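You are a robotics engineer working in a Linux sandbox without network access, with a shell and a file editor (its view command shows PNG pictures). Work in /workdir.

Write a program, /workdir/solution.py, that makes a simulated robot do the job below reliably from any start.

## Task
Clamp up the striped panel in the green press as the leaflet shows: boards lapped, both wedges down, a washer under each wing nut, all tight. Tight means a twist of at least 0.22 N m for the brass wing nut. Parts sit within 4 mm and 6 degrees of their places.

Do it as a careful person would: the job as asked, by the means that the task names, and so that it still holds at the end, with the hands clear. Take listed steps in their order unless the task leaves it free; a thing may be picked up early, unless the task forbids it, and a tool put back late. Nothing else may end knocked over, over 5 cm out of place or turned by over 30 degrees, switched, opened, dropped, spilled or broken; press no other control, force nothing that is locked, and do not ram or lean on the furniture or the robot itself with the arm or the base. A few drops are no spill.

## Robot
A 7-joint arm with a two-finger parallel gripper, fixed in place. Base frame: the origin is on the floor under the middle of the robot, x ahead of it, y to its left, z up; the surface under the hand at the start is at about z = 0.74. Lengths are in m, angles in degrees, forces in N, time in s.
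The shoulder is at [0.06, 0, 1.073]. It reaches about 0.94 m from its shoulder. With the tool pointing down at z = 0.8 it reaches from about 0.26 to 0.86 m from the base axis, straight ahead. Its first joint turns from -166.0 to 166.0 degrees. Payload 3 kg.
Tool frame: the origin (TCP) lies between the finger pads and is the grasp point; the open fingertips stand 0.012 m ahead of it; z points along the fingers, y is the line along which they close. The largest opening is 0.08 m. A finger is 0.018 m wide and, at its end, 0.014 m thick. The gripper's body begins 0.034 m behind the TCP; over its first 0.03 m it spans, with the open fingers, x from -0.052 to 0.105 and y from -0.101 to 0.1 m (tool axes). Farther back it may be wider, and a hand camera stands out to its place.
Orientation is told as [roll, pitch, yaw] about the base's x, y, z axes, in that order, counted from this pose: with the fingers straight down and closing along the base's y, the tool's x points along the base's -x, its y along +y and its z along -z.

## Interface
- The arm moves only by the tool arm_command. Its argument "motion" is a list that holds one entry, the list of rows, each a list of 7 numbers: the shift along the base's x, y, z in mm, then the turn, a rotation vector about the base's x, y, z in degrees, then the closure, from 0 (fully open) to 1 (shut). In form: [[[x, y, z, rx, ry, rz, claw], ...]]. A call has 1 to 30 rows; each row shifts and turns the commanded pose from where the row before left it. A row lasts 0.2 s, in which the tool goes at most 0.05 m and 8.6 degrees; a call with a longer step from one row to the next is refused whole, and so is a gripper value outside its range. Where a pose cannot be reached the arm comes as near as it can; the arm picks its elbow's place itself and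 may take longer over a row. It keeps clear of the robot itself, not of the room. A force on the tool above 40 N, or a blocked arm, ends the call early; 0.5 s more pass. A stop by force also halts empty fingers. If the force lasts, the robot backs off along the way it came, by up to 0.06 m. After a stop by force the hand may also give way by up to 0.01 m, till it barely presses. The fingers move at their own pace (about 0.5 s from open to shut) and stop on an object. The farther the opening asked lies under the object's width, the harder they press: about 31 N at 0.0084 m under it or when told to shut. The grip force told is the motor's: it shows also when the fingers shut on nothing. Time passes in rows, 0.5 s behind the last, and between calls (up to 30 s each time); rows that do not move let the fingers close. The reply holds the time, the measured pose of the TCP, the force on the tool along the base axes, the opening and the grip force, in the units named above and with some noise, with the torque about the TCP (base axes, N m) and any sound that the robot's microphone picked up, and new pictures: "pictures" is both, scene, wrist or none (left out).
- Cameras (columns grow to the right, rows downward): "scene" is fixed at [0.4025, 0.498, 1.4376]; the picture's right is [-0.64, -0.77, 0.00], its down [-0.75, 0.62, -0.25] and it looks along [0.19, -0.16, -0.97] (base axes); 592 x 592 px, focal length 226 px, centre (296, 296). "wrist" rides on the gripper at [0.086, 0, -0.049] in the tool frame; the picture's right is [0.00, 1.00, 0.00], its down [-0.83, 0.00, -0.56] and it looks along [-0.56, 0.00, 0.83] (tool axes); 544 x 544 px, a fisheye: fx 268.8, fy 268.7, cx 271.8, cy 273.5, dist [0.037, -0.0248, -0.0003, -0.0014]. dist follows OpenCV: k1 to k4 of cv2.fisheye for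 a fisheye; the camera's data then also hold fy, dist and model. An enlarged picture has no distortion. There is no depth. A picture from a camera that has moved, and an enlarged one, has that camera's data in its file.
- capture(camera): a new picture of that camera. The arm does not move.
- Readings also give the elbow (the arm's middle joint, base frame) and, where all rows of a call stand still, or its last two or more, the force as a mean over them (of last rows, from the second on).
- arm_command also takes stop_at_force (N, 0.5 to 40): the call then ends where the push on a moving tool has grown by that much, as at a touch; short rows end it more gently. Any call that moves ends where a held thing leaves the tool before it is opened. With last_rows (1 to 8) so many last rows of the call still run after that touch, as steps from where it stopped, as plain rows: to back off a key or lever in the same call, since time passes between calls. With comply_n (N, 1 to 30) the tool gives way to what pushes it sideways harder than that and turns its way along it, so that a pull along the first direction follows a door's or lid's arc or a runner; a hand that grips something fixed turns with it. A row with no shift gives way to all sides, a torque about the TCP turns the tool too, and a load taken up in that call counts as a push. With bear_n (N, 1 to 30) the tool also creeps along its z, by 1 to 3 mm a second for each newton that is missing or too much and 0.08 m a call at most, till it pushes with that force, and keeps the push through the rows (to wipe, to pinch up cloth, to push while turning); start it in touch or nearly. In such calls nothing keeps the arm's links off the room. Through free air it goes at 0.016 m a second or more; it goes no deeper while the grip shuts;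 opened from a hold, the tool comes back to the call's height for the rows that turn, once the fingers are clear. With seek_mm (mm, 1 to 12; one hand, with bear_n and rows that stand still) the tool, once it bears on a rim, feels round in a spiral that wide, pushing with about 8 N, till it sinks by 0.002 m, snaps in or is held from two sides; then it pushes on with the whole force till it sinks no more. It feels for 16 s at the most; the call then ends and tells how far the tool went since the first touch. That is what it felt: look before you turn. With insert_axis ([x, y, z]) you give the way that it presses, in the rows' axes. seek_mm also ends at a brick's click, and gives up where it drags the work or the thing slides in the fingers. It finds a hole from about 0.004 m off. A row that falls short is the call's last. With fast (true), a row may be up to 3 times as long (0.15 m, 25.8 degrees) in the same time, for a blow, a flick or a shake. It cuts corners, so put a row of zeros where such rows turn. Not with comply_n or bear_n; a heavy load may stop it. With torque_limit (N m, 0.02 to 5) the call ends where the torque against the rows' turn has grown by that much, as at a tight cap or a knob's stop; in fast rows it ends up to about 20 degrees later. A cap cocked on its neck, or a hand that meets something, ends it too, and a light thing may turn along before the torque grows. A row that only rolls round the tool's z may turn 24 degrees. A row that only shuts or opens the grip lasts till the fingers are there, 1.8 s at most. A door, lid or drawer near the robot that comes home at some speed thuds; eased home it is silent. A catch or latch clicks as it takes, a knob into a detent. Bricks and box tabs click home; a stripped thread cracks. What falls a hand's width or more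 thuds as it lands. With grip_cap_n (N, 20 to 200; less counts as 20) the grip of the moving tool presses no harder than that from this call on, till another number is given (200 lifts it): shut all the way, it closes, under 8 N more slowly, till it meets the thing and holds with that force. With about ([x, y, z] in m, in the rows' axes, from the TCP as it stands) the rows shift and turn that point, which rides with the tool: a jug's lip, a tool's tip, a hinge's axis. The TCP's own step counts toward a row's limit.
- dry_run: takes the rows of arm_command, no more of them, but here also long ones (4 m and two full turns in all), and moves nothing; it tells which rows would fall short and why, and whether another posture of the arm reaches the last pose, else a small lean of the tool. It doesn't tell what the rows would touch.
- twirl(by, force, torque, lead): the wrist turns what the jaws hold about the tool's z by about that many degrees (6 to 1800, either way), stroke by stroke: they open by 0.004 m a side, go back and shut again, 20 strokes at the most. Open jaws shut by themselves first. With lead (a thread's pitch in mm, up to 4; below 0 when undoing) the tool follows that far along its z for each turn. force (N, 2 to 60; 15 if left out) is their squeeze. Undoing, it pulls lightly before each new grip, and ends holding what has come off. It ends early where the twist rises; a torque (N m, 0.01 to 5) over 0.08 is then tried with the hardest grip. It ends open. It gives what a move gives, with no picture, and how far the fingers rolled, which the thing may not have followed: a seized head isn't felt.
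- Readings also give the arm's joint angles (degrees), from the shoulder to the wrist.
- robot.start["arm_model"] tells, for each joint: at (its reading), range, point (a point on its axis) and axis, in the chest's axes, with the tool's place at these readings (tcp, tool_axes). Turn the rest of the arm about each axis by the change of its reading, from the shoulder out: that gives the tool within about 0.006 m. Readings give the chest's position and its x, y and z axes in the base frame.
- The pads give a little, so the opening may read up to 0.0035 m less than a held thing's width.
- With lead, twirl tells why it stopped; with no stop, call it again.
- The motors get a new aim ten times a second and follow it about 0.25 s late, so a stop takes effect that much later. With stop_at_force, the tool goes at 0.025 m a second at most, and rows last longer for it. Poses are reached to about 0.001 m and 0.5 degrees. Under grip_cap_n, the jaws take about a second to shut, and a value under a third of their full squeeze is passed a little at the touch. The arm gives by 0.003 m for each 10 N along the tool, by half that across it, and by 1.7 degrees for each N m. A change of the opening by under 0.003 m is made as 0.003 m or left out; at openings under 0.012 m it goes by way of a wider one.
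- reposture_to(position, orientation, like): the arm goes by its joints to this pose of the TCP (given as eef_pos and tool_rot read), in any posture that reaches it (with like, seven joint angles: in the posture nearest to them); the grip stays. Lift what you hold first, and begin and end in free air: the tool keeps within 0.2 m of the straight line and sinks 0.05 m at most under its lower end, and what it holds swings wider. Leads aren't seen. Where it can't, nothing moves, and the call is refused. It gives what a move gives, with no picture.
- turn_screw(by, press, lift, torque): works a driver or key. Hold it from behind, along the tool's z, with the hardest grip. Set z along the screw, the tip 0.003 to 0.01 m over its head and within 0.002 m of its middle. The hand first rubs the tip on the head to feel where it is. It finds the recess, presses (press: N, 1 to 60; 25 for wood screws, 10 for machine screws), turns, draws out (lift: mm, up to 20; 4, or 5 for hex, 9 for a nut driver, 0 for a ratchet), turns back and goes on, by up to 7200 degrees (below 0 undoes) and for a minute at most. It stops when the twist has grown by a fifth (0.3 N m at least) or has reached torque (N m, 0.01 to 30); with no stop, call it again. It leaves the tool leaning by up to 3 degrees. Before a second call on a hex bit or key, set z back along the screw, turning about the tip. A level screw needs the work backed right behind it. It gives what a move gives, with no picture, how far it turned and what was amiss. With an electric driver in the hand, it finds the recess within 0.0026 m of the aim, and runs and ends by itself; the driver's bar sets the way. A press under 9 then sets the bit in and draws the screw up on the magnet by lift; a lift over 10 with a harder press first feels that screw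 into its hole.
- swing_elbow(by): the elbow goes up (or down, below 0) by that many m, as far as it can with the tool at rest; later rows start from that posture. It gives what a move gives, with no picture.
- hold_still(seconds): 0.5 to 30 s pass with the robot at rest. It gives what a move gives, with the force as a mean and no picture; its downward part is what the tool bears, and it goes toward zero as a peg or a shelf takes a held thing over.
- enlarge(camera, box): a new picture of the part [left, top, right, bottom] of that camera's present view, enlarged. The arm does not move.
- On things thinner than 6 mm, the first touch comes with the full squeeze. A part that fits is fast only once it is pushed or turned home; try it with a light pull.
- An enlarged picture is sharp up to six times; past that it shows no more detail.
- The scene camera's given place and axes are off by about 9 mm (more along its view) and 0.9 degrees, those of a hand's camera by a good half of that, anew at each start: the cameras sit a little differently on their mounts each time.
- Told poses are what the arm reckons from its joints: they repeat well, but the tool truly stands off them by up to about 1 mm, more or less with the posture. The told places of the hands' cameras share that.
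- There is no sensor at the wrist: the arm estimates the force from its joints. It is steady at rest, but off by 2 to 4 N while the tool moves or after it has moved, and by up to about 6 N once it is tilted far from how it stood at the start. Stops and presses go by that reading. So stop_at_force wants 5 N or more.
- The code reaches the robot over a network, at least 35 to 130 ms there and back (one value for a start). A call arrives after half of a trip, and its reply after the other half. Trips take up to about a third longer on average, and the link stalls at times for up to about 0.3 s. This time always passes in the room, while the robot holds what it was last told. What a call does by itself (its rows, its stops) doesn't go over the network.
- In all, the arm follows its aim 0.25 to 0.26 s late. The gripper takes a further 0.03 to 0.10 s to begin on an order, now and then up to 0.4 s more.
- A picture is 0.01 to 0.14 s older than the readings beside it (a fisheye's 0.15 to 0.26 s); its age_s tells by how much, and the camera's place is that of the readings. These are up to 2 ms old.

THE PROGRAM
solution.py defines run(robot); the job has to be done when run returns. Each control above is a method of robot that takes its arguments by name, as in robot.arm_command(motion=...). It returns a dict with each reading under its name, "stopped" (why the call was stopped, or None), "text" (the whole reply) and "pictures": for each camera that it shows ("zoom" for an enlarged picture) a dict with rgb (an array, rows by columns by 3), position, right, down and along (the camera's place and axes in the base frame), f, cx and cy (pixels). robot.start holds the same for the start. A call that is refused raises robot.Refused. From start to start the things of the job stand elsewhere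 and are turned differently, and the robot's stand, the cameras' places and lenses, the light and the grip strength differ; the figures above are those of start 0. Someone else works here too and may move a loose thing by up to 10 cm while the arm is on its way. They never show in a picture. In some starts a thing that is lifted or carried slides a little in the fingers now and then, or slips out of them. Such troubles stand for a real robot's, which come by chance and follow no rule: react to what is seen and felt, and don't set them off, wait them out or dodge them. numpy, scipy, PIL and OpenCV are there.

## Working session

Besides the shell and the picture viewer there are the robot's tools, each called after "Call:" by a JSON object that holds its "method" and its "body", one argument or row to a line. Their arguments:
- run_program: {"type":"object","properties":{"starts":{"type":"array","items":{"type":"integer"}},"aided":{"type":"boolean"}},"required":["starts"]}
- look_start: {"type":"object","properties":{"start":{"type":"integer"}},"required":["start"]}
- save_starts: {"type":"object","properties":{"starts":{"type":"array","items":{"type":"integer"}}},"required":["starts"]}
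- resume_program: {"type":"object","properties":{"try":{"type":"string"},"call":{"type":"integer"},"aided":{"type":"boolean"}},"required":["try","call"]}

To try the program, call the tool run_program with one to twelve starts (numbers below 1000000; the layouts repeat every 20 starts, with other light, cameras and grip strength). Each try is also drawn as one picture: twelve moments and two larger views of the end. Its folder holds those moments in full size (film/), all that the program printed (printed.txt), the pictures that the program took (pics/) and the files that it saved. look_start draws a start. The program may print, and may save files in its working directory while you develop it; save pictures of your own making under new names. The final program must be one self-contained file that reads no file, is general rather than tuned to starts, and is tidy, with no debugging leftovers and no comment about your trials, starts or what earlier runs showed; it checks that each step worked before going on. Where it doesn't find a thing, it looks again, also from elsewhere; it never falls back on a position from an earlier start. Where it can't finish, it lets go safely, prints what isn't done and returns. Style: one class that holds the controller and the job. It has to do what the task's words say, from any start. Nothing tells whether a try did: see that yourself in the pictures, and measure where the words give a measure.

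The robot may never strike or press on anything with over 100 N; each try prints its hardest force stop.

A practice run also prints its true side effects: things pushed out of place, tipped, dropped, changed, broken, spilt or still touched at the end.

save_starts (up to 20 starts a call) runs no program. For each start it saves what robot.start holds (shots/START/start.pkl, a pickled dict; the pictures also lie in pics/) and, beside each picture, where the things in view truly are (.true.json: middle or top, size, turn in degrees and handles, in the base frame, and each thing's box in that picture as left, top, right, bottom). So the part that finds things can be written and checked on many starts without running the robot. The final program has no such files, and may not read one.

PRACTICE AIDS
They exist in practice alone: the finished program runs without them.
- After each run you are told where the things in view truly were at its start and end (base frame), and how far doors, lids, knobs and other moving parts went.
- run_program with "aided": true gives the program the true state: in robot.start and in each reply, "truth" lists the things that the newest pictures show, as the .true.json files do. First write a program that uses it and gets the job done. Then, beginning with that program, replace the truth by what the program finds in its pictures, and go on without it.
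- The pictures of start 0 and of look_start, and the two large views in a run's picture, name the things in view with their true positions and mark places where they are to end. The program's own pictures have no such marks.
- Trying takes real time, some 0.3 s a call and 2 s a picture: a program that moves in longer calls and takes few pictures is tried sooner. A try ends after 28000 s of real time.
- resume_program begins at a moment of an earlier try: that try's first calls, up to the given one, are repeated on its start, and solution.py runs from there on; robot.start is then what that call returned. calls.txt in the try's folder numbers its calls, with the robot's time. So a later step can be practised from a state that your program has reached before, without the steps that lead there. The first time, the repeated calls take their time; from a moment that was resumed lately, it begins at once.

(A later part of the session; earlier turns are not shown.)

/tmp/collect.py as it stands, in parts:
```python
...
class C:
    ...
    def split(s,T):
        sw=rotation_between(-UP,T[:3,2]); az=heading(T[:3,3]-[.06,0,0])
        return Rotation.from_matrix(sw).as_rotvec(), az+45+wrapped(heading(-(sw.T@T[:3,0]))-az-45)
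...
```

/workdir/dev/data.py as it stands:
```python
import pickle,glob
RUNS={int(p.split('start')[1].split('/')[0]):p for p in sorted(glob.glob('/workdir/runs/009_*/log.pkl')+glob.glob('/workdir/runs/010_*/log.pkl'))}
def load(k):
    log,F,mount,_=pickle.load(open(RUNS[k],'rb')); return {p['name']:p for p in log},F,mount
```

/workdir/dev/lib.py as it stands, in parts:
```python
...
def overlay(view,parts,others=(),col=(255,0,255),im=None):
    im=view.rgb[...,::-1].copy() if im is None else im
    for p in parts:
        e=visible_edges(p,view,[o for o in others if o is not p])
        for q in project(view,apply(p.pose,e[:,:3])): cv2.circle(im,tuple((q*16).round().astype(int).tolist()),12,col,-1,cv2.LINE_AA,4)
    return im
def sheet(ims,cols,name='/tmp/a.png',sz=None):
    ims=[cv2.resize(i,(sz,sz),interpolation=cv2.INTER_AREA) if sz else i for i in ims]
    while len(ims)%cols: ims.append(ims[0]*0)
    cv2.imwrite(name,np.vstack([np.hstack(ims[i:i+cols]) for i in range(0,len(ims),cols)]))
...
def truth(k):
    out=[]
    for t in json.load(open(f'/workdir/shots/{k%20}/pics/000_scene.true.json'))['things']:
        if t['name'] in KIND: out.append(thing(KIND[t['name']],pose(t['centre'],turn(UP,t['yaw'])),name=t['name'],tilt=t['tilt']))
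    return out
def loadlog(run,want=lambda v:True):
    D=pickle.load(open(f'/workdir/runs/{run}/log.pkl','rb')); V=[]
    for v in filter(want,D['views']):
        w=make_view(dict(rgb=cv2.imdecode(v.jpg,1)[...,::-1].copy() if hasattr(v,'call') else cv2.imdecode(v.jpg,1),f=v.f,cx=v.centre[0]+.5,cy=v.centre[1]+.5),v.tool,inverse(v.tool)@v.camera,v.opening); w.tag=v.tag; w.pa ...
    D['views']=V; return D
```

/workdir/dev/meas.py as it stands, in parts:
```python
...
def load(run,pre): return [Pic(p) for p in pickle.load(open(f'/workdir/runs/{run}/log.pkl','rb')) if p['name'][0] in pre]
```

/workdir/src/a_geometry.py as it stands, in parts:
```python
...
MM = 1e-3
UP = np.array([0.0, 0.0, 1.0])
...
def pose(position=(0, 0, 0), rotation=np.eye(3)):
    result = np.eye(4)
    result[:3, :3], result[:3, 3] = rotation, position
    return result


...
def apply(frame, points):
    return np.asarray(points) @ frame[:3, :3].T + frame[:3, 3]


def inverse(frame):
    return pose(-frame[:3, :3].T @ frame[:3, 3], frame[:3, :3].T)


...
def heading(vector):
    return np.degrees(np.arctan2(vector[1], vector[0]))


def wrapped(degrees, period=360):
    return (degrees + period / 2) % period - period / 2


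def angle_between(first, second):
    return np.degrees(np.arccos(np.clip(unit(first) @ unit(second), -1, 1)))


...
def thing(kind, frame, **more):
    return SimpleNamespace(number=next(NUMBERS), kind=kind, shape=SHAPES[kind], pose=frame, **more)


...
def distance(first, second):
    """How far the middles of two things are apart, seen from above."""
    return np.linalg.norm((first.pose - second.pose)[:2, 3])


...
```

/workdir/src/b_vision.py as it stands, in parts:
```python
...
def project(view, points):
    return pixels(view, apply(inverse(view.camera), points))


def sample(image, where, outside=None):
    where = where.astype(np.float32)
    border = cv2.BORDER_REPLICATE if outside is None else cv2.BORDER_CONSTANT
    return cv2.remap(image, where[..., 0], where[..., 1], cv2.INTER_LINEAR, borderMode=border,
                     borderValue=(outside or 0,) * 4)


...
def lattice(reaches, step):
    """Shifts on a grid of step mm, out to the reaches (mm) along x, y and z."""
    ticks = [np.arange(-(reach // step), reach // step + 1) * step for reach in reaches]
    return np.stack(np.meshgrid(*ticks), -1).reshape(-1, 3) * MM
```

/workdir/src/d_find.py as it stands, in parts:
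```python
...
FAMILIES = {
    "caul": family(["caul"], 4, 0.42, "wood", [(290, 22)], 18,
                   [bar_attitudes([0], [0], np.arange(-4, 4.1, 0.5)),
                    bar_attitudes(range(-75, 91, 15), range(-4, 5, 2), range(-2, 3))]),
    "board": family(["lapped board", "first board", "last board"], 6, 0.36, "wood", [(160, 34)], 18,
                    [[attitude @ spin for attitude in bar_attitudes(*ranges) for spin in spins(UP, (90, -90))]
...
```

Call:
{"method": "run_program", "body": {
  "starts": [21,22,23,24,25,26,27,28,29,30]
}}

```text
start 21: the program ran to its end; ended at 232 s after 155 calls; force stops 0; side effects: none; picture: runs/028_start21/film.png
truly, at the start (base frame, m): walnut edge board middle [0.494, 0.459, 0.755], turned -85.0 degrees; pale lapped board middle [0.479, 0.651, 0.755], turned -85.0 degrees; walnut lapped board middle [0.272, 0.636, 0.755], turned 3.0 degrees; pale lapped board middle [0.489, 0.523, 0.755], turned -85.0 degrees; walnut lapped board middle [0.484, 0.587, 0.755], turned -85.0 degrees; pale edge board middle [0.351, 0.614, 0.755], turned 4.0 degrees; beech wedge middle [0.382, 0.427, 0.774], turned -24.0 degrees; beech wedge middle [0.3, 0.362, 0.752], turned -104.0 degrees; oak caul middle [0.461, 0.021, 0.756], turned 6.0 degrees; thick washer middle [0.479, -0.196, 0.758], turned -86.0 degrees; oak caul middle [0.539, -0.025, 0.756], turned 3.0 degrees; thick washer middle [0.518, -0.193, 0.758], turned -86.0 degrees; oak caul middle [0.451, -0.088, 0.756], turned 4.0 degrees; thick washer middle [0.558, -0.191, 0.758], turned -86.0 degrees; oak caul middle [0.455, -0.136, 0.756], turned 4.0 degrees; thick washer middle [0.597, -0.188, 0.758], turned -86.0 degrees
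truly, at the end (base frame, m): walnut edge board middle [0.494, 0.459, 0.755], turned -85.0 degrees; pale lapped board middle [0.479, 0.651, 0.755], turned -85.0 degrees; walnut lapped board middle [0.272, 0.636, 0.755], turned 3.0 degrees; pale lapped board middle [0.489, 0.523, 0.755], turned -85.0 degrees; walnut lapped board middle [0.484, 0.587, 0.755], turned -85.0 degrees; pale edge board middle [0.351, 0.614, 0.755], turned 4.0 degrees; beech wedge middle [0.382, 0.427, 0.774], turned -24.0 degrees; beech wedge middle [0.3, 0.362, 0.752], turned -104.0 degrees; oak caul middle [0.461, 0.021, 0.756], turned 6.0 degrees; panel press middle [0.449, 0.221, 0.781], turned -85.0 degrees; lapped parts board middle [0.411, 0.549, 0.744], turned -85.0 degrees; clamped panel leaflet middle [0.753, 0.294, 0.873], turned -89.0 degrees; caul parts board middle [0.452, -0.102, 0.748], turned -86.0 degrees
== call 155 t=232 cpu=30 real=384 stock {} rejected 0 extra 1

start 22: the program ran to its end; ended at 233 s after 163 calls; force stops 0; side effects: none; picture: runs/028_start22/film.png
truly, at the start (base frame, m): walnut edge board middle [0.514, 0.323, 0.755], turned -85.0 degrees; pale lapped board middle [0.556, 0.524, 0.755], turned 111.0 degrees; walnut lapped board middle [0.305, 0.438, 0.755], turned 5.0 degrees; pale lapped board middle [0.606, 0.396, 0.754], turned -83.0 degrees; walnut lapped board middle [0.503, 0.451, 0.755], turned -85.0 degrees; pale edge board middle [0.36, 0.474, 0.755], turned -170.0 degrees; beech wedge middle [0.375, 0.297, 0.774], turned -174.0 degrees; beech wedge middle [0.403, 0.352, 0.774], turned -67.0 degrees; oak caul middle [0.471, -0.118, 0.756], turned 4.0 degrees; thick washer middle [0.504, -0.323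, 0.758], turned -86.0 degrees; oak caul middle [0.474, -0.166, 0.756], turned 4.0 degrees; thick washer middle [0.543, -0.32, 0.758], turned -86.0 degrees; oak caul middle [0.477, -0.214, 0.756], turned 4.0 degrees; thick washer middle [0.582, -0.318, 0.758], turned -86.0 degrees; oak caul middle [0.48, -0.262, 0.756], turned 4.0 degrees; thick washer middle [0.622, -0.315, 0.758], turned -86.0 degrees
truly, at the end (base frame, m): walnut edge board middle [0.514, 0.323, 0.755], turned -85.0 degrees; pale lapped board middle [0.556, 0.524, 0.755], turned 111.0 degrees; walnut lapped board middle [0.305, 0.438, 0.755], turned 5.0 degrees; pale lapped board middle [0.606, 0.396, 0.754], turned -83.0 degrees; walnut lapped board middle [0.503, 0.451, 0.755], turned -85.0 degrees; pale edge board middle [0.36, 0.474, 0.755], turned -170.0 degrees; beech wedge middle [0.375, 0.297, 0.774], turned -174.0 degrees; beech wedge middle [0.403, 0.352, 0.774], turned -67.0 degrees; oak caul middle [0.471, -0.118, 0.756], turned 4.0 degrees; oak caul middle [0.474, -0.166, 0.756], turned 4.0 degrees; oak caul middle [0.477, -0.214, 0.756], turned 4.0 degrees; oak caul middle [0.48, -0.262, 0.756], turned 4.0 degrees; lapped parts board middle [0.43, 0.412, 0.744], turned -85.0 degrees; panel press middle [0.467, 0.097, 0.781], turned -86.0 degrees; clamped panel leaflet middle [0.77, 0.118, 0.873], turned -78.0 degrees
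== call 163 t=233 cpu=35 real=399 stock {} rejected 2 extra 1

start 23: the program ran to its end; ended at 237 s after 163 calls; force stops 0; side effects: none; picture: runs/028_start23/film.png
truly, at the start (base frame, m): walnut edge board middle [0.525, 0.332, 0.755], turned -87.0 degrees; pale lapped board middle [0.506, 0.557, 0.754], turned 97.0 degrees; walnut lapped board middle [0.286, 0.435, 0.755], turned 15.0 degrees; pale lapped board middle [0.521, 0.396, 0.755], turned -87.0 degrees; walnut lapped board middle [0.518, 0.46, 0.755], turned -87.0 degrees; pale edge board middle [0.39, 0.456, 0.755], turned 3.0 degrees; beech wedge middle [0.397, 0.328, 0.774], turned -87.0 degrees; beech wedge middle [0.358, 0.316, 0.774], turned 115.0 degrees; oak caul middle [0.5, -0.11, 0.756], turned 4.0 degrees; thick washer middle [0.534, -0.314, 0.758], turned -86.0 degrees; oak caul middle [0.503, -0.158, 0.756], turned 4.0 degrees; thick washer middle [0.574, -0.311, 0.758], turned -86.0 degrees; oak caul middle [0.507, -0.206, 0.756], turned 4.0 degrees; thick washer middle [0.613, -0.308, 0.758], turned -86.0 degrees; oak caul middle [0.51, -0.254, 0.756], turned 4.0 degrees; thick washer middle [0.652, -0.306, 0.758], turned -86.0 degrees
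truly, at the end (base frame, m): walnut edge board middle [0.525, 0.332, 0.755], turned -87.0 degrees; pale lapped board middle [0.506, 0.557, 0.754], turned 97.0 degrees; walnut lapped board middle [0.286, 0.435, 0.755], turned 15.0 degrees; pale lapped board middle [0.521, 0.396, 0.755], turned -87.0 degrees; walnut lapped board middle [0.518, 0.46, 0.755], turned -87.0 degrees; pale edge board middle [0.39, 0.456, 0.755], turned 3.0 degrees; beech wedge middle [0.397, 0.328, 0.774], turned -87.0 degrees; beech wedge middle [0.358, 0.316, 0.774], turned 115.0 degrees; oak caul middle [0.5, -0.11, 0.756], turned 4.0 degrees; oak caul middle [0.503, -0.158, 0.756], turned 4.0 degrees; oak caul middle [0.507, -0.206, 0.756], turned 4.0 degrees; oak caul middle [0.51, -0.254, 0.756], turned 4.0 degrees; brass wing nut middle [0.377, -0.325, 0.759], turned -86.0 degrees; brass wing nut middle [0.416, -0.322, 0.759], turned -86.0 degrees; brass wing nut middle [0.339, -0.32, 0.751], turned 99.0 degrees; brass wing nut middle [0.47, -0.316, 0.759], turned 96.0 degrees
== call 163 t=237 cpu=32 real=399 stock {} rejected 2 extra 1

start 24: the program ran to its end; ended at 238 s after 155 calls; force stops 0; side effects: none; picture: runs/028_start24/film.png
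truly, at the start (base frame, m): walnut edge board middle [0.482, 0.423, 0.755], turned -83.0 degrees; pale lapped board middle [0.52, 0.643, 0.755], turned -66.0 degrees; walnut lapped board middle [0.238, 0.578, 0.755], turned 155.0 degrees; pale lapped board middle [0.474, 0.487, 0.755], turned -83.0 degrees; walnut lapped board middle [0.466, 0.55, 0.755], turned -83.0 degrees; pale edge board middle [0.338, 0.538, 0.755], turned 7.0 degrees; beech wedge middle [0.392, 0.628, 0.774], turned -60.0 degrees; beech wedge middle [0.246, 0.377, 0.774], turned -2.0 degrees; oak caul middle [0.398, -0.024, 0.756], turned 6.0 degrees; thick washer middle [0.439, -0.226, 0.758], turned -84.0 degrees; oak caul middle [0.403, -0.071, 0.756], turned 6.0 degrees; thick washer middle [0.479, -0.222, 0.758], turned -84.0 degrees; oak caul middle [0.408, -0.119, 0.756], turned 6.0 degrees; thick washer middle [0.518, -0.218, 0.758], turned -84.0 degrees; oak caul middle [0.413, -0.167, 0.756], turned 6.0 degrees; thick washer middle [0.557, -0.214, 0.758], turned -84.0 degrees
truly, at the end (base frame, m): walnut edge board middle [0.482, 0.423, 0.755], turned -83.0 degrees; pale lapped board middle [0.52, 0.643, 0.755], turned -66.0 degrees; walnut lapped board middle [0.238, 0.578, 0.755], turned 155.0 degrees; pale lapped board middle [0.474, 0.487, 0.755], turned -83.0 degrees; walnut lapped board middle [0.466, 0.55, 0.755], turned -83.0 degrees; pale edge board middle [0.338, 0.538, 0.755], turned 7.0 degrees; beech wedge middle [0.392, 0.628, 0.774], turned -60.0 degrees; beech wedge middle [0.246, 0.377, 0.774], turned -2.0 degrees; oak caul middle [0.398, -0.024, 0.756], turned 6.0 degrees; thick washer middle [0.439, -0.226, 0.758], turned -84.0 degrees; oak caul middle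 [0.403, -0.071, 0.756], turned 6.0 degrees; thick washer middle [0.479, -0.222, 0.758], turned -84.0 degrees; oak caul middle [0.408, -0.119, 0.756], turned 6.0 degrees; thick washer middle [0.518, -0.218, 0.758], turned -84.0 degrees; oak caul middle [0.413, -0.167, 0.756], turned 6.0 degrees; thick washer middle [0.557, -0.214, 0.758], turned -84.0 degrees
== call 155 t=238 cpu=30 real=389 stock {} rejected 0 extra 1

start 25: the program ran to its end; ended at 177 s after 119 calls; force stops 0; side effects: none; picture: runs/028_start25/film.png
truly, at the start (base frame, m): walnut edge board middle [0.56, 0.465, 0.755], turned -87.0 degrees; pale lapped board middle [0.55, 0.657, 0.755], turned -87.0 degrees; walnut lapped board middle [0.301, 0.561, 0.75], turned 3.0 degrees; pale lapped board middle [0.557, 0.529, 0.755], turned -87.0 degrees; walnut lapped board middle [0.553, 0.593, 0.755], turned -87.0 degrees; pale edge board middle [0.419, 0.564, 0.755], turned -9.0 degrees; beech wedge middle [0.446, 0.433, 0.774], turned -27.0 degrees; beech wedge middle [0.347, 0.436, 0.774], turned -154.0 degrees; oak caul middle [0.456, -0.003, 0.756], turned 1.0 degrees; thick washer middle [0.478, -0.208, 0.758], turned -89.0 degrees; oak caul middle [0.456, -0.051, 0.756], turned 1.0 degrees; thick washer middle [0.517, -0.208, 0.758], turned -89.0 degrees; oak caul middle [0.457, -0.099, 0.756], turned 1.0 degrees; thick washer middle [0.557, -0.208, 0.758], turned -89.0 degrees; oak caul middle [0.457, -0.147, 0.756], turned 1.0 degrees; thick washer middle [0.596, -0.207, 0.758], turned -89.0 degrees
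truly, at the end (base frame, m): walnut edge board middle [0.56, 0.465, 0.755], turned -87.0 degrees; pale lapped board middle [0.55, 0.657, 0.755], turned -87.0 degrees; walnut lapped board middle [0.301, 0.561, 0.75], turned 3.0 degrees; pale lapped board middle [0.557, 0.529, 0.755], turned -87.0 degrees; walnut lapped board middle [0.553, 0.593, 0.755], turned -87.0 degrees; pale edge board middle [0.419, 0.564, 0.755], turned -9.0 degrees; beech wedge middle [0.446, 0.433, 0.774], turned -27.0 degrees; beech wedge middle [0.347, 0.436, 0.774], turned -154.0 degrees; oak caul middle [0.456, -0.003, 0.756], turned 1.0 degrees; thick washer middle [0.478, -0.208, 0.758], turned -89.0 degrees; oak caul middle [0.456, -0.051, 0.756], turned 1.0 degrees; thick washer middle [0.517, -0.208, 0.758], turned -89.0 degrees; oak caul middle [0.457, -0.099, 0.756], turned 1.0 degrees; thick washer middle [0.557, -0.208, 0.758], turned -89.0 degrees; oak caul middle [0.457, -0.147, 0.756], turned 1.0 degrees; thick washer middle [0.596, -0.207, 0.758], turned -89.0 degrees
 rejected 0 extra 1

start 26: the program ran to its end; ended at 248 s after 168 calls; force stops 0; side effects: none; picture: runs/028_start26/film.png
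truly, at the start (base frame, m): walnut edge board middle [0.58, 0.294, 0.755], turned -97.0 degrees; pale lapped board middle [0.604, 0.485, 0.755], turned -97.0 degrees; walnut lapped board middle [0.4, 0.45, 0.755], turned -7.0 degrees; pale lapped board middle [0.588, 0.358, 0.755], turned -97.0 degrees; walnut lapped board middle [0.596, 0.421, 0.755], turned -97.0 degrees; pale edge board middle [0.456, 0.466, 0.755], turned 171.0 degrees; beech wedge middle [0.444, 0.257, 0.763], turned -95.0 degrees; beech wedge middle [0.401, 0.292, 0.774], turned -28.0 degrees; oak caul middle [0.452, -0.144, 0.756], turned -11.0 degrees; thick washer middle [0.433, -0.35, 0.758], turned -101.0 degrees; oak caul middle [0.443, -0.191, 0.756], turned -11.0 degrees; thick washer middle [0.472, -0.357, 0.758], turned -101.0 degrees; oak caul middle [0.434, -0.238, 0.756], turned -11.0 degrees; thick washer middle [0.511, -0.365, 0.758], turned -101.0 degrees; oak caul middle [0.425, -0.285, 0.756], turned -11.0 degrees; thick washer middle [0.549, -0.372, 0.758], turned -101.0 degrees
truly, at the end (base frame, m): walnut edge board middle [0.58, 0.294, 0.755], turned -97.0 degrees; pale lapped board middle [0.604, 0.485, 0.755], turned -97.0 degrees; walnut lapped board middle [0.4, 0.45, 0.755], turned -7.0 degrees; pale lapped board middle [0.588, 0.358, 0.755], turned -97.0 degrees; walnut lapped board middle [0.596, 0.421, 0.755], turned -97.0 degrees; pale edge board middle [0.456, 0.466, 0.755], turned 171.0 degrees; beech wedge middle [0.444, 0.257, 0.763], turned -95.0 degrees; beech wedge middle [0.401, 0.292, 0.774], turned -28.0 degrees; oak caul middle [0.452, -0.144, 0.756], turned -11.0 degrees; oak caul middle [0.443, -0.191, 0.756], turned -11.0 degrees; oak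 caul middle [0.434, -0.238, 0.756], turned -11.0 degrees; oak caul middle [0.425, -0.285, 0.756], turned -11.0 degrees; brass wing nut middle [0.261, -0.317, 0.759], turned 179.0 degrees; brass wing nut middle [0.248, -0.175, 0.748], turned -114.0 degrees; brass wing nut middle [0.355, -0.335, 0.759], turned -101.0 degrees; brass wing nut middle [0.394, -0.343, 0.759], turned -101.0 degrees
== call 168 t=248 cpu=34 real=416 stock {} rejected 2 extra 1

start 27: the program ran to its end; ended at 142 s after 92 calls; force stops 0; side effects: none; picture: runs/028_start27/film.png
truly, at the start (base frame, m): walnut edge board middle [0.422, 0.49, 0.755], turned -77.0 degrees; pale lapped board middle [0.38, 0.678, 0.755], turned -77.0 degrees; walnut lapped board middle [0.16, 0.624, 0.755], turned -140.0 degrees; pale lapped board middle [0.408, 0.553, 0.755], turned -77.0 degrees; walnut lapped board middle [0.394, 0.615, 0.755], turned -77.0 degrees; pale edge board middle [0.268, 0.591, 0.755], turned 13.0 degrees; beech wedge middle [0.273, 0.475, 0.774], turned -117.0 degrees; beech wedge middle [0.31, 0.413, 0.762], turned -77.0 degrees; oak caul middle [0.441, 0.056, 0.756], turned 15.0 degrees; thick washer middle [0.513, -0.138, 0.758], turned -75.0 degrees; oak caul middle [0.454, 0.009, 0.756], turned 15.0 degrees; thick washer middle [0.551, -0.128, 0.758], turned -75.0 degrees; oak caul middle [0.466, -0.037, 0.756], turned 15.0 degrees; thick washer middle [0.589, -0.118, 0.758], turned -75.0 degrees; oak caul middle [0.478, -0.084, 0.756], turned 15.0 degrees; thick washer middle [0.628, -0.108, 0.758], turned -75.0 degrees
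truly, at the end (base frame, m): walnut edge board middle [0.422, 0.49, 0.755], turned -77.0 degrees; pale lapped board middle [0.38, 0.678, 0.755], turned -77.0 degrees; walnut lapped board middle [0.16, 0.624, 0.755], turned -140.0 degrees; pale lapped board middle [0.408, 0.553, 0.755], turned -77.0 degrees; walnut lapped board middle [0.394, 0.615, 0.755], turned -77.0 degrees; pale edge board middle [0.268, 0.591, 0.755], turned 13.0 degrees; beech wedge middle [0.273, 0.475, 0.774], turned -117.0 degrees; beech wedge middle [0.31, 0.413, 0.762], turned -77.0 degrees; oak caul middle [0.441, 0.056, 0.756], turned 15.0 degrees; thick washer middle [0.513, -0.138, 0.758], turned -75.0 degrees; oak caul middle [0.454, 0.009, 0.756], turned 15.0 degrees; thick washer middle [0.551, -0.128, 0.758], turned -75.0 degrees; oak caul middle [0.466, -0.037, 0.756], turned 15.0 degrees; thick washer middle [0.589, -0.118, 0.758], turned -75.0 degrees; oak caul middle [0.478, -0.084, 0.756], turned 15.0 degrees; thick washer middle [0.628, -0.108, 0.758], turned -75.0 degrees
 rejected 0 extra 1

start 28: the program ran to its end; ended at 260 s after 163 calls; force stops 0; side effects: none; picture: runs/028_start28/film.png
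truly, at the start (base frame, m): walnut edge board middle [0.093, 0.694, 0.755], turned -37.0 degrees; pale lapped board middle [-0.06, 0.81, 0.755], turned -37.0 degrees; walnut lapped board middle [-0.195, 0.668, 0.755], turned -133.0 degrees; pale lapped board middle [0.042, 0.733, 0.755], turned -37.0 degrees; walnut lapped board middle [-0.009, 0.771, 0.755], turned -37.0 degrees; pale edge board middle [-0.09, 0.671, 0.755], turned 53.0 degrees; beech wedge middle [0.013, 0.594, 0.774], turned -37.0 degrees; beech wedge middle [-0.048, 0.516, 0.774], turned 155.0 degrees; oak caul middle [0.36, 0.41, 0.748], turned -131.0 degrees; thick washer middle [0.554, 0.255, 0.758], turned -38.0 degrees; oak caul middle [0.417, 0.337, 0.756], turned 52.0 degrees; thick washer middle [0.578, 0.286, 0.758], turned -38.0 degrees; oak caul middle [0.455, 0.307, 0.756], turned 52.0 degrees; thick washer middle [0.602, 0.318, 0.758], turned -38.0 degrees; oak caul middle [0.492, 0.278, 0.756], turned 52.0 degrees; thick washer middle [0.626, 0.349, 0.758], turned -38.0 degrees
truly, at the end (base frame, m): walnut edge board middle [0.093, 0.694, 0.755], turned -37.0 degrees; pale lapped board middle [-0.06, 0.81, 0.755], turned -37.0 degrees; walnut lapped board middle [-0.195, 0.668, 0.755], turned -133.0 degrees; pale lapped board middle [0.042, 0.733, 0.755], turned -37.0 degrees; walnut lapped board middle [-0.009, 0.771, 0.755], turned -37.0 degrees; pale edge board middle [-0.09, 0.671, 0.755], turned 53.0 degrees; beech wedge middle [0.013, 0.594, 0.774], turned -37.0 degrees; beech wedge middle [-0.048, 0.516, 0.774], turned 155.0 degrees; oak caul middle [0.36, 0.41, 0.748], turned -131.0 degrees; thick washer middle [0.554, 0.255, 0.758], turned -38.0 degrees; oak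 caul middle [0.417, 0.337, 0.756], turned 52.0 degrees; thick washer middle [0.578, 0.286, 0.758], turned -38.0 degrees; oak caul middle [0.455, 0.307, 0.756], turned 52.0 degrees; thick washer middle [0.602, 0.318, 0.758], turned -38.0 degrees; oak caul middle [0.492, 0.278, 0.756], turned 52.0 degrees; thick washer middle [0.626, 0.349, 0.758], turned -38.0 degrees
== call 163 t=260 cpu=36 real=421 stock {} rejected 2 extra 1

start 29: the program ran to its end; ended at 245 s after 164 calls; force stops 0; side effects: none; picture: runs/028_start29/film.png
truly, at the start (base frame, m): walnut edge board middle [0.493, 0.464, 0.755], turned -82.0 degrees; pale lapped board middle [0.464, 0.69, 0.754], turned -61.0 degrees; walnut lapped board middle [0.278, 0.566, 0.755], turned 8.0 degrees; pale lapped board middle [0.484, 0.528, 0.755], turned -82.0 degrees; walnut lapped board middle [0.475, 0.591, 0.755], turned -82.0 degrees; pale edge board middle [0.348, 0.576, 0.755], turned 8.0 degrees; beech wedge middle [0.346, 0.435, 0.774], turned -76.0 degrees; beech wedge middle [0.262, 0.442, 0.774], turned 2.0 degrees; oak caul middle [0.526, 0.039, 0.756], turned 12.0 degrees; thick washer middle [0.588, -0.158, 0.758], turned -78.0 degrees; oak caul middle [0.536, -0.008, 0.756], turned 12.0 degrees; thick washer middle [0.627, -0.15, 0.758], turned -78.0 degrees; oak caul middle [0.546, -0.055, 0.756], turned 12.0 degrees; thick washer middle [0.665, -0.142, 0.758], turned -78.0 degrees; oak caul middle [0.556, -0.102, 0.756], turned 12.0 degrees; thick washer middle [0.704, -0.134, 0.758], turned -78.0 degrees
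truly, at the end (base frame, m): walnut edge board middle [0.493, 0.464, 0.755], turned -82.0 degrees; pale lapped board middle [0.464, 0.69, 0.754], turned -61.0 degrees; walnut lapped board middle [0.278, 0.566, 0.755], turned 8.0 degrees; pale lapped board middle [0.484, 0.528, 0.755], turned -82.0 degrees; walnut lapped board middle [0.475, 0.591, 0.755], turned -82.0 degrees; pale edge board middle [0.348, 0.576, 0.755], turned 8.0 degrees; beech wedge middle [0.346, 0.435, 0.774], turned -76.0 degrees; beech wedge middle [0.262, 0.442, 0.774], turned 2.0 degrees; oak caul middle [0.526, 0.039, 0.756], turned 12.0 degrees; oak caul middle [0.536, -0.008, 0.756], turned 12.0 degrees; lapped parts board middle [0.404, 0.548, 0.744], turned -82.0 degrees; panel press middle [0.49, 0.236, 0.781], turned -78.0 degrees
== call 164 t=245 cpu=39 real=416 stock {} rejected 2 extra 1

start 30: the program ran to its end; ended at 235 s after 157 calls; force stops 0; side effects: none; picture: runs/028_start30/film.png
truly, at the start (base frame, m): walnut edge board middle [0.219, 0.621, 0.755], turned -45.0 degrees; pale lapped board middle [0.049, 0.78, 0.751], turned -44.0 degrees; walnut lapped board middle [-0.034, 0.549, 0.755], turned -163.0 degrees; pale lapped board middle [0.174, 0.667, 0.755], turned -45.0 degrees; walnut lapped board middle [0.129, 0.712, 0.755], turned -45.0 degrees; pale edge board middle [0.035, 0.625, 0.755], turned 45.0 degrees; beech wedge middle [0.075, 0.503, 0.774], turned -112.0 degrees; beech wedge middle [0.067, 0.445, 0.774], turned -13.0 degrees; oak caul middle [0.476, 0.267, 0.756], turned 43.0 degrees; thick washer middle [0.631, 0.131, 0.758], turned -47.0 degrees; oak caul middle [0.508, 0.232, 0.756], turned 43.0 degrees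; thick washer middle [0.66, 0.158, 0.758], turned -47.0 degrees; oak caul middle [0.541, 0.197, 0.756], turned 43.0 degrees; thick washer middle [0.689, 0.185, 0.758], turned -47.0 degrees; oak caul middle [0.574, 0.162, 0.756], turned 43.0 degrees; thick washer middle [0.718, 0.212, 0.758], turned -47.0 degrees
truly, at the end (base frame, m): walnut edge board middle [0.219, 0.621, 0.755], turned -45.0 degrees; pale lapped board middle [0.049, 0.78, 0.751], turned -44.0 degrees; walnut lapped board middle [-0.034, 0.549, 0.755], turned -163.0 degrees; pale lapped board middle [0.174, 0.667, 0.755], turned -45.0 degrees; walnut lapped board middle [0.129, 0.712, 0.755], turned -45.0 degrees; pale edge board middle [0.035, 0.625, 0.755], turned 45.0 degrees; beech wedge middle [0.075, 0.503, 0.774], turned -112.0 degrees; beech wedge middle [0.067, 0.445, 0.774], turned -13.0 degrees; oak caul middle [0.476, 0.267, 0.756], turned 43.0 degrees; thick washer middle [0.631, 0.131, 0.758], turned -47.0 degrees; oak caul middle [0.508, 0.232, 0.756], turned 43.0 degrees; thick washer middle [0.66, 0.158, 0.758], turned -47.0 degrees; oak caul middle [0.541, 0.197, 0.756], turned 43.0 degrees; thick washer middle [0.689, 0.185, 0.758], turned -47.0 degrees; oak caul middle [0.574, 0.162, 0.756], turned 43.0 degrees; thick washer middle [0.718, 0.212, 0.758], turned -47.0 degrees
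== call 157 t=235 cpu=31 real=391 stock {} rejected 1 extra 1
```

```bash
cd /workdir; grep -h extra runs/028_start2[15]/out.txt | cut -c1-200; for k in 25 27; do tail -12 runs/028_start$k/out.txt | grep -v '^    ' | cut -c1-150|tail -6; done; grep -h "REJ" runs/028*/out.txt | cut -c1-110; grep -h "^press\|^leaf" runs/028*/out.txt | paste - - | cut -c1-150
```

```text
   [3] extra: {'taken': ''}
   [3] extra: {'taken': ''}
  File "solution.py", line 1867, in f
  File "solution.py", line 1190, in examine
  File "solution.py", line 1093, in look_round
  File "solution.py", line 1087, in bring_camera
<run_path>.Mishap: a viewpoint is out of reach

  File "solution.py", line 1867, in f
  File "solution.py", line 1190, in examine
  File "solution.py", line 1093, in look_round
  File "solution.py", line 1087, in bring_camera
<run_path>.Mishap: a viewpoint is out of reach

[139] nut17 nut  [-199.27  -82.67   -1.38] [ 82.1 -65.9 -82.2] sup 0.16  cpu 3.7 REJECTED
[145] nut18 nut  [-262.8   -39.22    4.34] [101.5 -42.6  11.2] sup 0.18  cpu 2.9 REJECTED
[127] nut15 nut  [-212.89  -51.67    6.7 ] [-88.  -46.6 152. ] sup 0.12  cpu 2.4 REJECTED
[133] nut16 nut  [-208.14  -88.78   11.33] [109.6 -65.2   0.8] sup 0.16  cpu 2.4 REJECTED
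[144] nut17 nut  [-206.03 -118.49    1.77] [  79.6  -52.2 -177.1] sup 0.13  cpu 3.8 REJECTED
[150] nut18 nut  [-182.86  -57.37   -1.78] [96.2 -6.4  6.3] sup 0.11  cpu 3.6 REJECTED
[127] nut15 nut  [-212.94  -61.47    0.33] [ 91.7 -50.6 179.7] sup 0.21  cpu 2.4 REJECTED
[139] nut17 nut  [-205.98 -153.12    1.5 ] [-85.  -53.8  83.4] sup 0.21  cpu 3.5 REJECTED
[133] nut16 nut  [-216.17  -93.96    1.4 ] [-94.3 -62.4  95.1] sup 0.14  cpu 3.4 REJECTED
[146] nut18 nut  [-250.42 -186.25    3.67] [-95.3 -60.5  -5.8] sup 0.19  cpu 3.5 REJECTED
[133] nut16 nut  [-242.85 -125.87    4.88] [ 96.9 -48.3 106.5] sup 0.12  cpu 2.9 REJECTED
press [448.57 221.   759.4 ] [ -0.   -0.1 -85.2] 0.83	leaflet [('[-53.39 209.62 -18.18] [-0.3  0.1 85.9]', np.float64(0.94))]
press [466.78  97.43 759.73] [ -0.2  -0.1 -86.4] 0.85	leaflet [('[ 12.86 204.57 -18.09] [ 0.2  0.2 98.5]', np.float64(0.94))]
press [476.97 117.05 758.69] [ -0.   -0.  -84.2] 0.82	leaflet [('[ 33.62 209.81 -18.05] [ 0.2  0.2 91. ]', np.float64(0.93))]
press [423.06 179.81 759.69] [  0.1   0.1 -86.7] 0.85	leaflet [('[-11.8  219.91 -19.  ] [ 0.   0.3 94.9]', np.float64(0.93))]
press [483.06 217.92 759.31] [  0.    0.  -91.7] 0.86	leaflet [('[-29.7  201.22 -18.64] [-0.2  0.2 85.9]', np.float64(0.94))]
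press [485.43  75.73 759.33] [  0.1  -0.  -97.2] 0.83	leaflet [('[ 79.09 206.34 -18.79] [ 0.4  0.2 92.3]', np.float64(0.95))]
press [407.52 252.14 760.55] [  0.    0.  -77.4] 0.76	leaflet [('[-42.07 196.45 -18.39] [-0.5 -0.2 87.6]', np.float64(0.87))]
press [215.2  507.15 760.15] [  0.1   0.1 -37.9] 0.81	leaflet [('[ 24.67 210.89 -18.7 ] [ 0.1  0.3 89.4]', np.float64(0.89))]
press [489.74 236.16 759.87] [  0.1   0.1 -77.6] 0.79	leaflet [('[-61.81 219.93 -18.49] [-0.4  0.4 94.5]', np.float64(0.9))]
press [329.63 428.24 760.1 ] [ -0.    0.1 -44.2] 0.85	leaflet [('[ 73.75 207.77 -23.61] [-0.2  0.3 84.5]', np.float64(0.63))]
```

```bash
cd /workdir && for k in 25 27; do grep "^\[" runs/028_start$k/out.txt | tail -2 | cut -c1-120; done; cat > dev/cmp.py <<'E'
# cmp.py runglob : summary of the logged examines against the start's truth
exec(open('/workdir/dev/lib.py').read())
import os
for r in sorted(glob.glob('/workdir/runs/'+sys.argv[1])):
    D=pickle.load(open(r+'/log.pkl','rb')); k=int(r.split('start')[1]); T=truth(k); line={}; bad=[]
    calls={v.tag:v.call for v in D['views']}
    for n in D['notes']:
        if calls.get(n['tag'],0)>int(sys.argv[2]): continue
        p=thing(n['kind'],n['pose']); g=FAMILIES[n['name']]
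        c=[q for q in T if q.kind in g.kinds and distance(q,p)<.02]; tilt=angle_between(p.pose[:3,2],UP)
        line.setdefault(n['name'],[]).append(('%d' if c or n['name']=='nut' else '(%d)')%(n['support']*100)+('t%d'%tilt if tilt>4 and n['support']>.3 else ''))
        if c:
            q=c[0]; e=(p.pose-q.pose)[:3,3]*1e3
            if np.abs(e).max()>1.7 or (abs(tilt-q.tilt)>2 ) or p.kind!=q.kind or ('board' in q.kind and n['walnut']!=('walnut' in q.name)) or ('board' in q.kind and abs(wrapped(heading(p.pose[:3,0])-heading(q.pose[:3,0])))>3): bad.append(f"   {n['tag']} {p.kind}/{q.name} {e.round(1)} tilt {tilt:.0f}/{q.tilt} yaw {wrapped(heading(p.pose[:3,0])-heading(q.pose[:3,0])):.0f}")
    print(k,' '.join(n[0]+n[-1]+': '+' '.join(v) for n,v in line.items())); [print(b) for b in bad]
E
python3 dev/cmp.py '028*' 200; grep -h "\] board" runs/028*/out.txt | python3 -c "
import sys,re
print(sorted(round(v[-1]-v[-2],2) for v in (sorted(map(float,re.findall(r'\[([^\]]*)\]',l)[-1].split())) for l in sys.stdin)))"
```

```text
[109] washer12 washer  [426.91   7.74  -1.67] [ 0.1  0.2 92.4] sup 0.94  cpu 0.4 
[115] washer13 washer  [423.8   86.92  -1.66] [ 0.1  0.2 91.8] sup 0.93  cpu 0.4 
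[81] board7 lapped board  [-292.75   65.44   -4.68] [ 0.3  0.3 -0. ] sup 0.59 [1.7  1.   1.5  1.33] cpu 2.6 
[88] board8 lapped board  [-420.69   65.59   -4.6 ] [ 0.4  0.3 -0.1] sup 0.57 [1.73 1.04 1.58 1.4 ] cpu 3.0 
21 cl: 74 71 73 72 bd: 48 74 57 61 62 62 wr: 91 91 90 91 nt: 73t31 80 79 80 we: 92 80t86
22 cl: 81 81 83 84 bd: 62 63 80 70 58 60t5 wr: 90 90 90 91 nt: 82 82 83 15 17 75t29 we: 95 96
   board8 last board/pale lapped board [-0.5 -0.8 -0.6] tilt 0/0 yaw -0
23 cl: 74 67 73 75 bd: 58 56 75 61 66 59t20 wr: 92 91 91 90 nt: 79 12 15 76 78 72 we: 82 94
   board9 lapped board/pale lapped board [-1.7 -1.5 -0.7] tilt 20/21 yaw -0
24 cl: 86 81 85 90 bd: 64 73 64 66 61 61 wr: 92 91 91 91 nt: 76t31 85 86 85 we: 96 95
25 cl: 90 89 85 90 bd: 58 64 74 65 68 65t21 wr: 93 91 93 93
26 cl: 82 81 83 84 bd: 63 63 68 68 76 66 wr: 93 92 92 92 nt: 82 82 83 12 10 68t123 we: 83t57 91
27 cl: 60 65 62 58 bd: 52 66 50 58 56
   caul1 caul/oak caul [-0.7  0.1  0.8] tilt 2/0 yaw -0
28 cl: 78 71 76 77 bd: 56 59 74 60 60 56 wr: 93 93 92 90 nt: 72t124 21 77 20 67t89 74 we: 92 90
   board9 first board/walnut lapped board [-0.1  0.9  0.9] tilt 0/0 yaw 0
29 cl: 68 67 68 66 bd: 53 53 72 59 62 55t10 wr: 89 88 89 89 nt: 73 69 13 72 19 71 we: 91 92
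30 cl: 84 85 85 83 bd: 62 61 64 72 57t28 60 wr: 93 94 93 91 nt: 82 82 12 78 83 we: 96 94
[0.0, 0.06, 0.08, 0.1, 0.1, 0.1, 0.11, 0.13, 0.13, 0.13, 0.15, 0.15, 0.17, 0.17, 0.17, 0.18, 0.18, 0.18, 0.18, 0.18, 0.19, 0.19, 0.19, 0.19, 0.19, 0.2, 0.2, 0.2, 0.2, 0.2, 0.21, 0.21, 0.21, 0.21, 0.21, 0.21, 0.22, 0.22, 0.22, 0.24, 0.24, 0.25, 0.26, 0.26, 0.26, 0.26, 0.27, 0.27, 0.28, 0.28, 0.29, 0.29, 0.3, 0.3, 0.32, 0.34, 0.36, 0.38, 0.48]
```

```bash
cd /workdir && grep "board8" runs/028_start22/out.txt; grep "board9" runs/028_start28/out.txt; cat > /tmp/v.py <<'E'
exec(open('/workdir/dev/lib.py').read())
ims=[]
for run,tag in (('028_start22','board8'),('028_start28','board9')):
    D=loadlog(run,lambda v:v.tag==tag); n=[n for n in D['notes'] if n['tag']==tag][0]; p=thing(n['kind'],n['pose'])
    for v in D['views']: ims.append(overlay(v,[p]))
sheet(ims,4,sz=420)
E
python3 /tmp/v.py
```

```text
[84] board8 last board  [-419.46  115.1    -4.51] [  -0.3    0.4 -162.7] sup 0.58 [1.68 1.05 1.68 1.23] cpu 2.7 
[91] board9 first board W [-423.21 -124.2    -4.73] [ -0.2  -0.1 -94.8] sup 0.57 [1.49 0.84 1.74 1.1 ] cpu 3.2 
```

View /tmp/a.png

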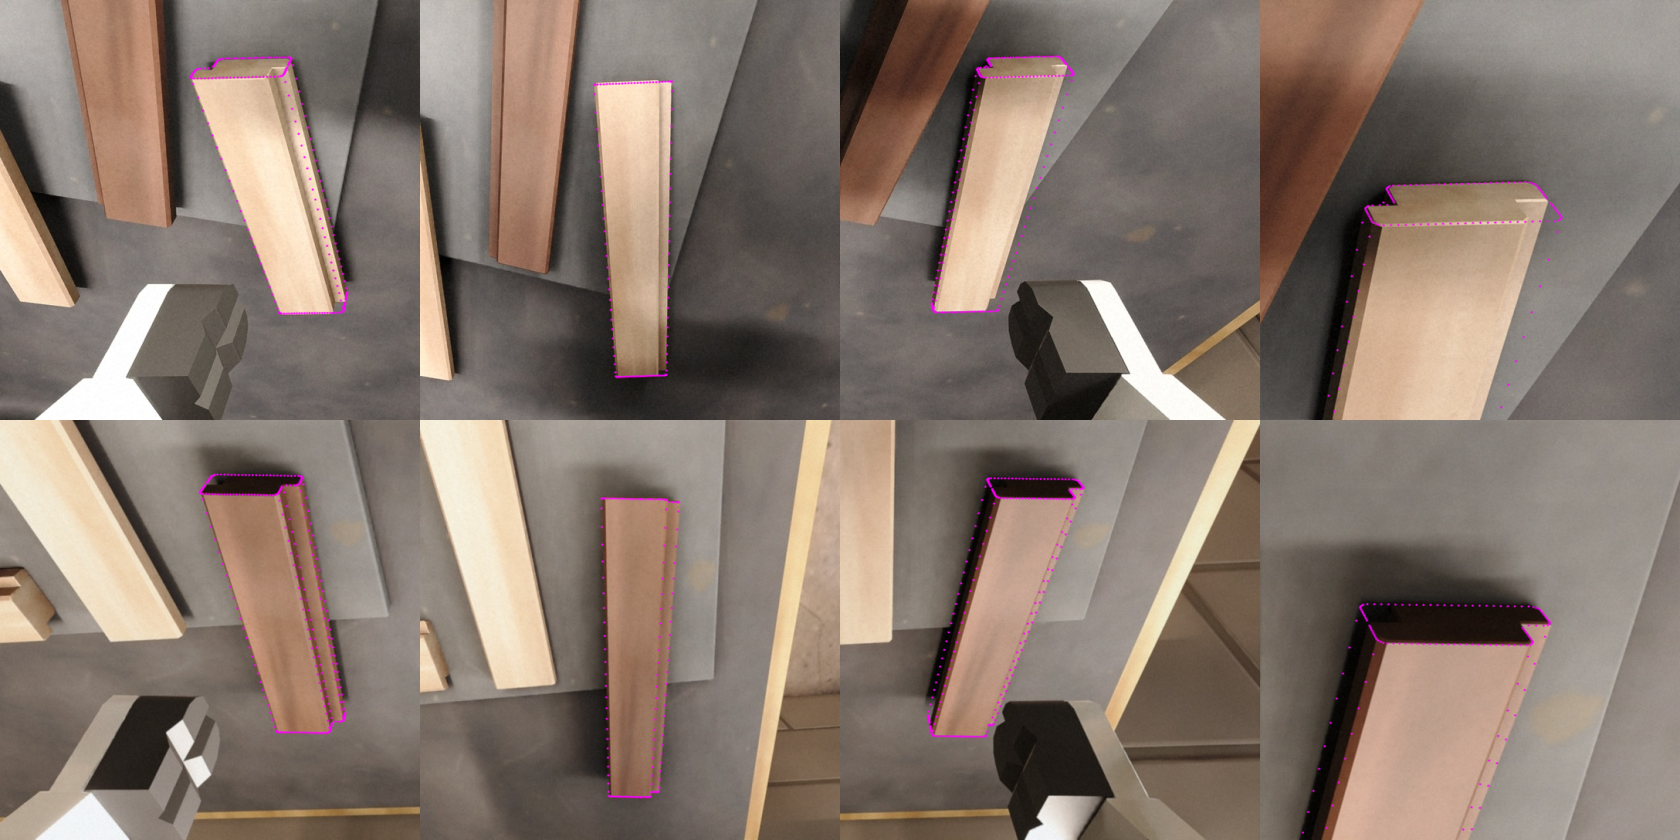

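```bash
cd /workdir && cat > /tmp/n.py <<'E'
exec(open('/workdir/dev/lib.py').read())
import os
rows=[]
for r in sorted(glob.glob('/workdir/runs/02[78]*')):
    run=os.path.basename(r); D=loadlog(run,lambda v:v.tag.startswith('board') and v.call<130); T=truth(int(run.split('start')[1]))
    for n in D['notes']:
        V=[v for v in D['views'] if v.tag==n['tag']]
        if len(V)<4: continue
        p=thing(n['kind'],n['pose']); q=min(T,key=lambda q:distance(q,p))
        end=np.sign(apply(inverse(p.pose),V[3].camera[:3,3])[1])*79.5
        out=[]
        for sx,sz in((-1,-1),(1,1),(1,-1),(-1,1)):
            c=[]
            for v in (V[0],V[3]):
                a,b=[sample(v.colours,project(v,apply(p.pose,lattice((1.3,0,1.6),.4)+np.array([sx*x,end,sz*3.3])*MM))[None])[0].mean(0) for x in(9,14.7)]
                c.append(np.linalg.norm(a-b))
            out.append(c)
        rows.append((q.name,run[-2:],np.array(out)))
for name in sorted({r[0] for r in rows}):
    A=np.array([np.linalg.norm(r[2],axis=1) for r in rows if r[0]==name]); print(name,len(A)); print('  min',A.min(0),'max',A.max(0))
    if 'walnut' in name: print('  ',[(r[1],round(float(np.linalg.norm(r[2][0])),2)) for r in rows if r[0]==name])
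E
python3 /tmp/n.py
```

```text
pale edge board 12
  min [2.88 0.05 0.15 0.19] max [5.71 0.69 0.84 5.67]
pale lapped board 24
  min [2.45 1.02 0.15 0.16] max [7.26 3.97 1.75 1.44]
walnut edge board 12
  min [0.25 1.82 0.32 0.37] max [3.03 3.74 2.08 2.64]
   [('t0', 0.28), ('14', 0.41), ('21', 0.58), ('22', 0.37), ('23', 0.51), ('24', 0.41), ('25', 3.03), ('26', 0.52), ('27', 0.52), ('28', 0.42), ('29', 0.25), ('30', 0.28)]
walnut lapped board 23
  min [2.65 1.16 0.52 0.12] max [6.09 7.08 2.83 0.81]
   [('t0', 4.36), ('t0', 4.86), ('14', 4.59), ('14', 3.9), ('21', 4.62), ('21', 4.07), ('22', 6.09), ('22', 4.31), ('23', 3.88), ('23', 3.56), ('24', 4.82), ('24', 3.16), ('25', 3.99), ('25', 2.68), ('26', 4.48), ('26', 2.76), ('27', 3.88), ('28', 4.96), ('28', 2.65), ('29', 4.51), ('29', 3.52), ('30', 3.48), ('30', 2.66)]
```

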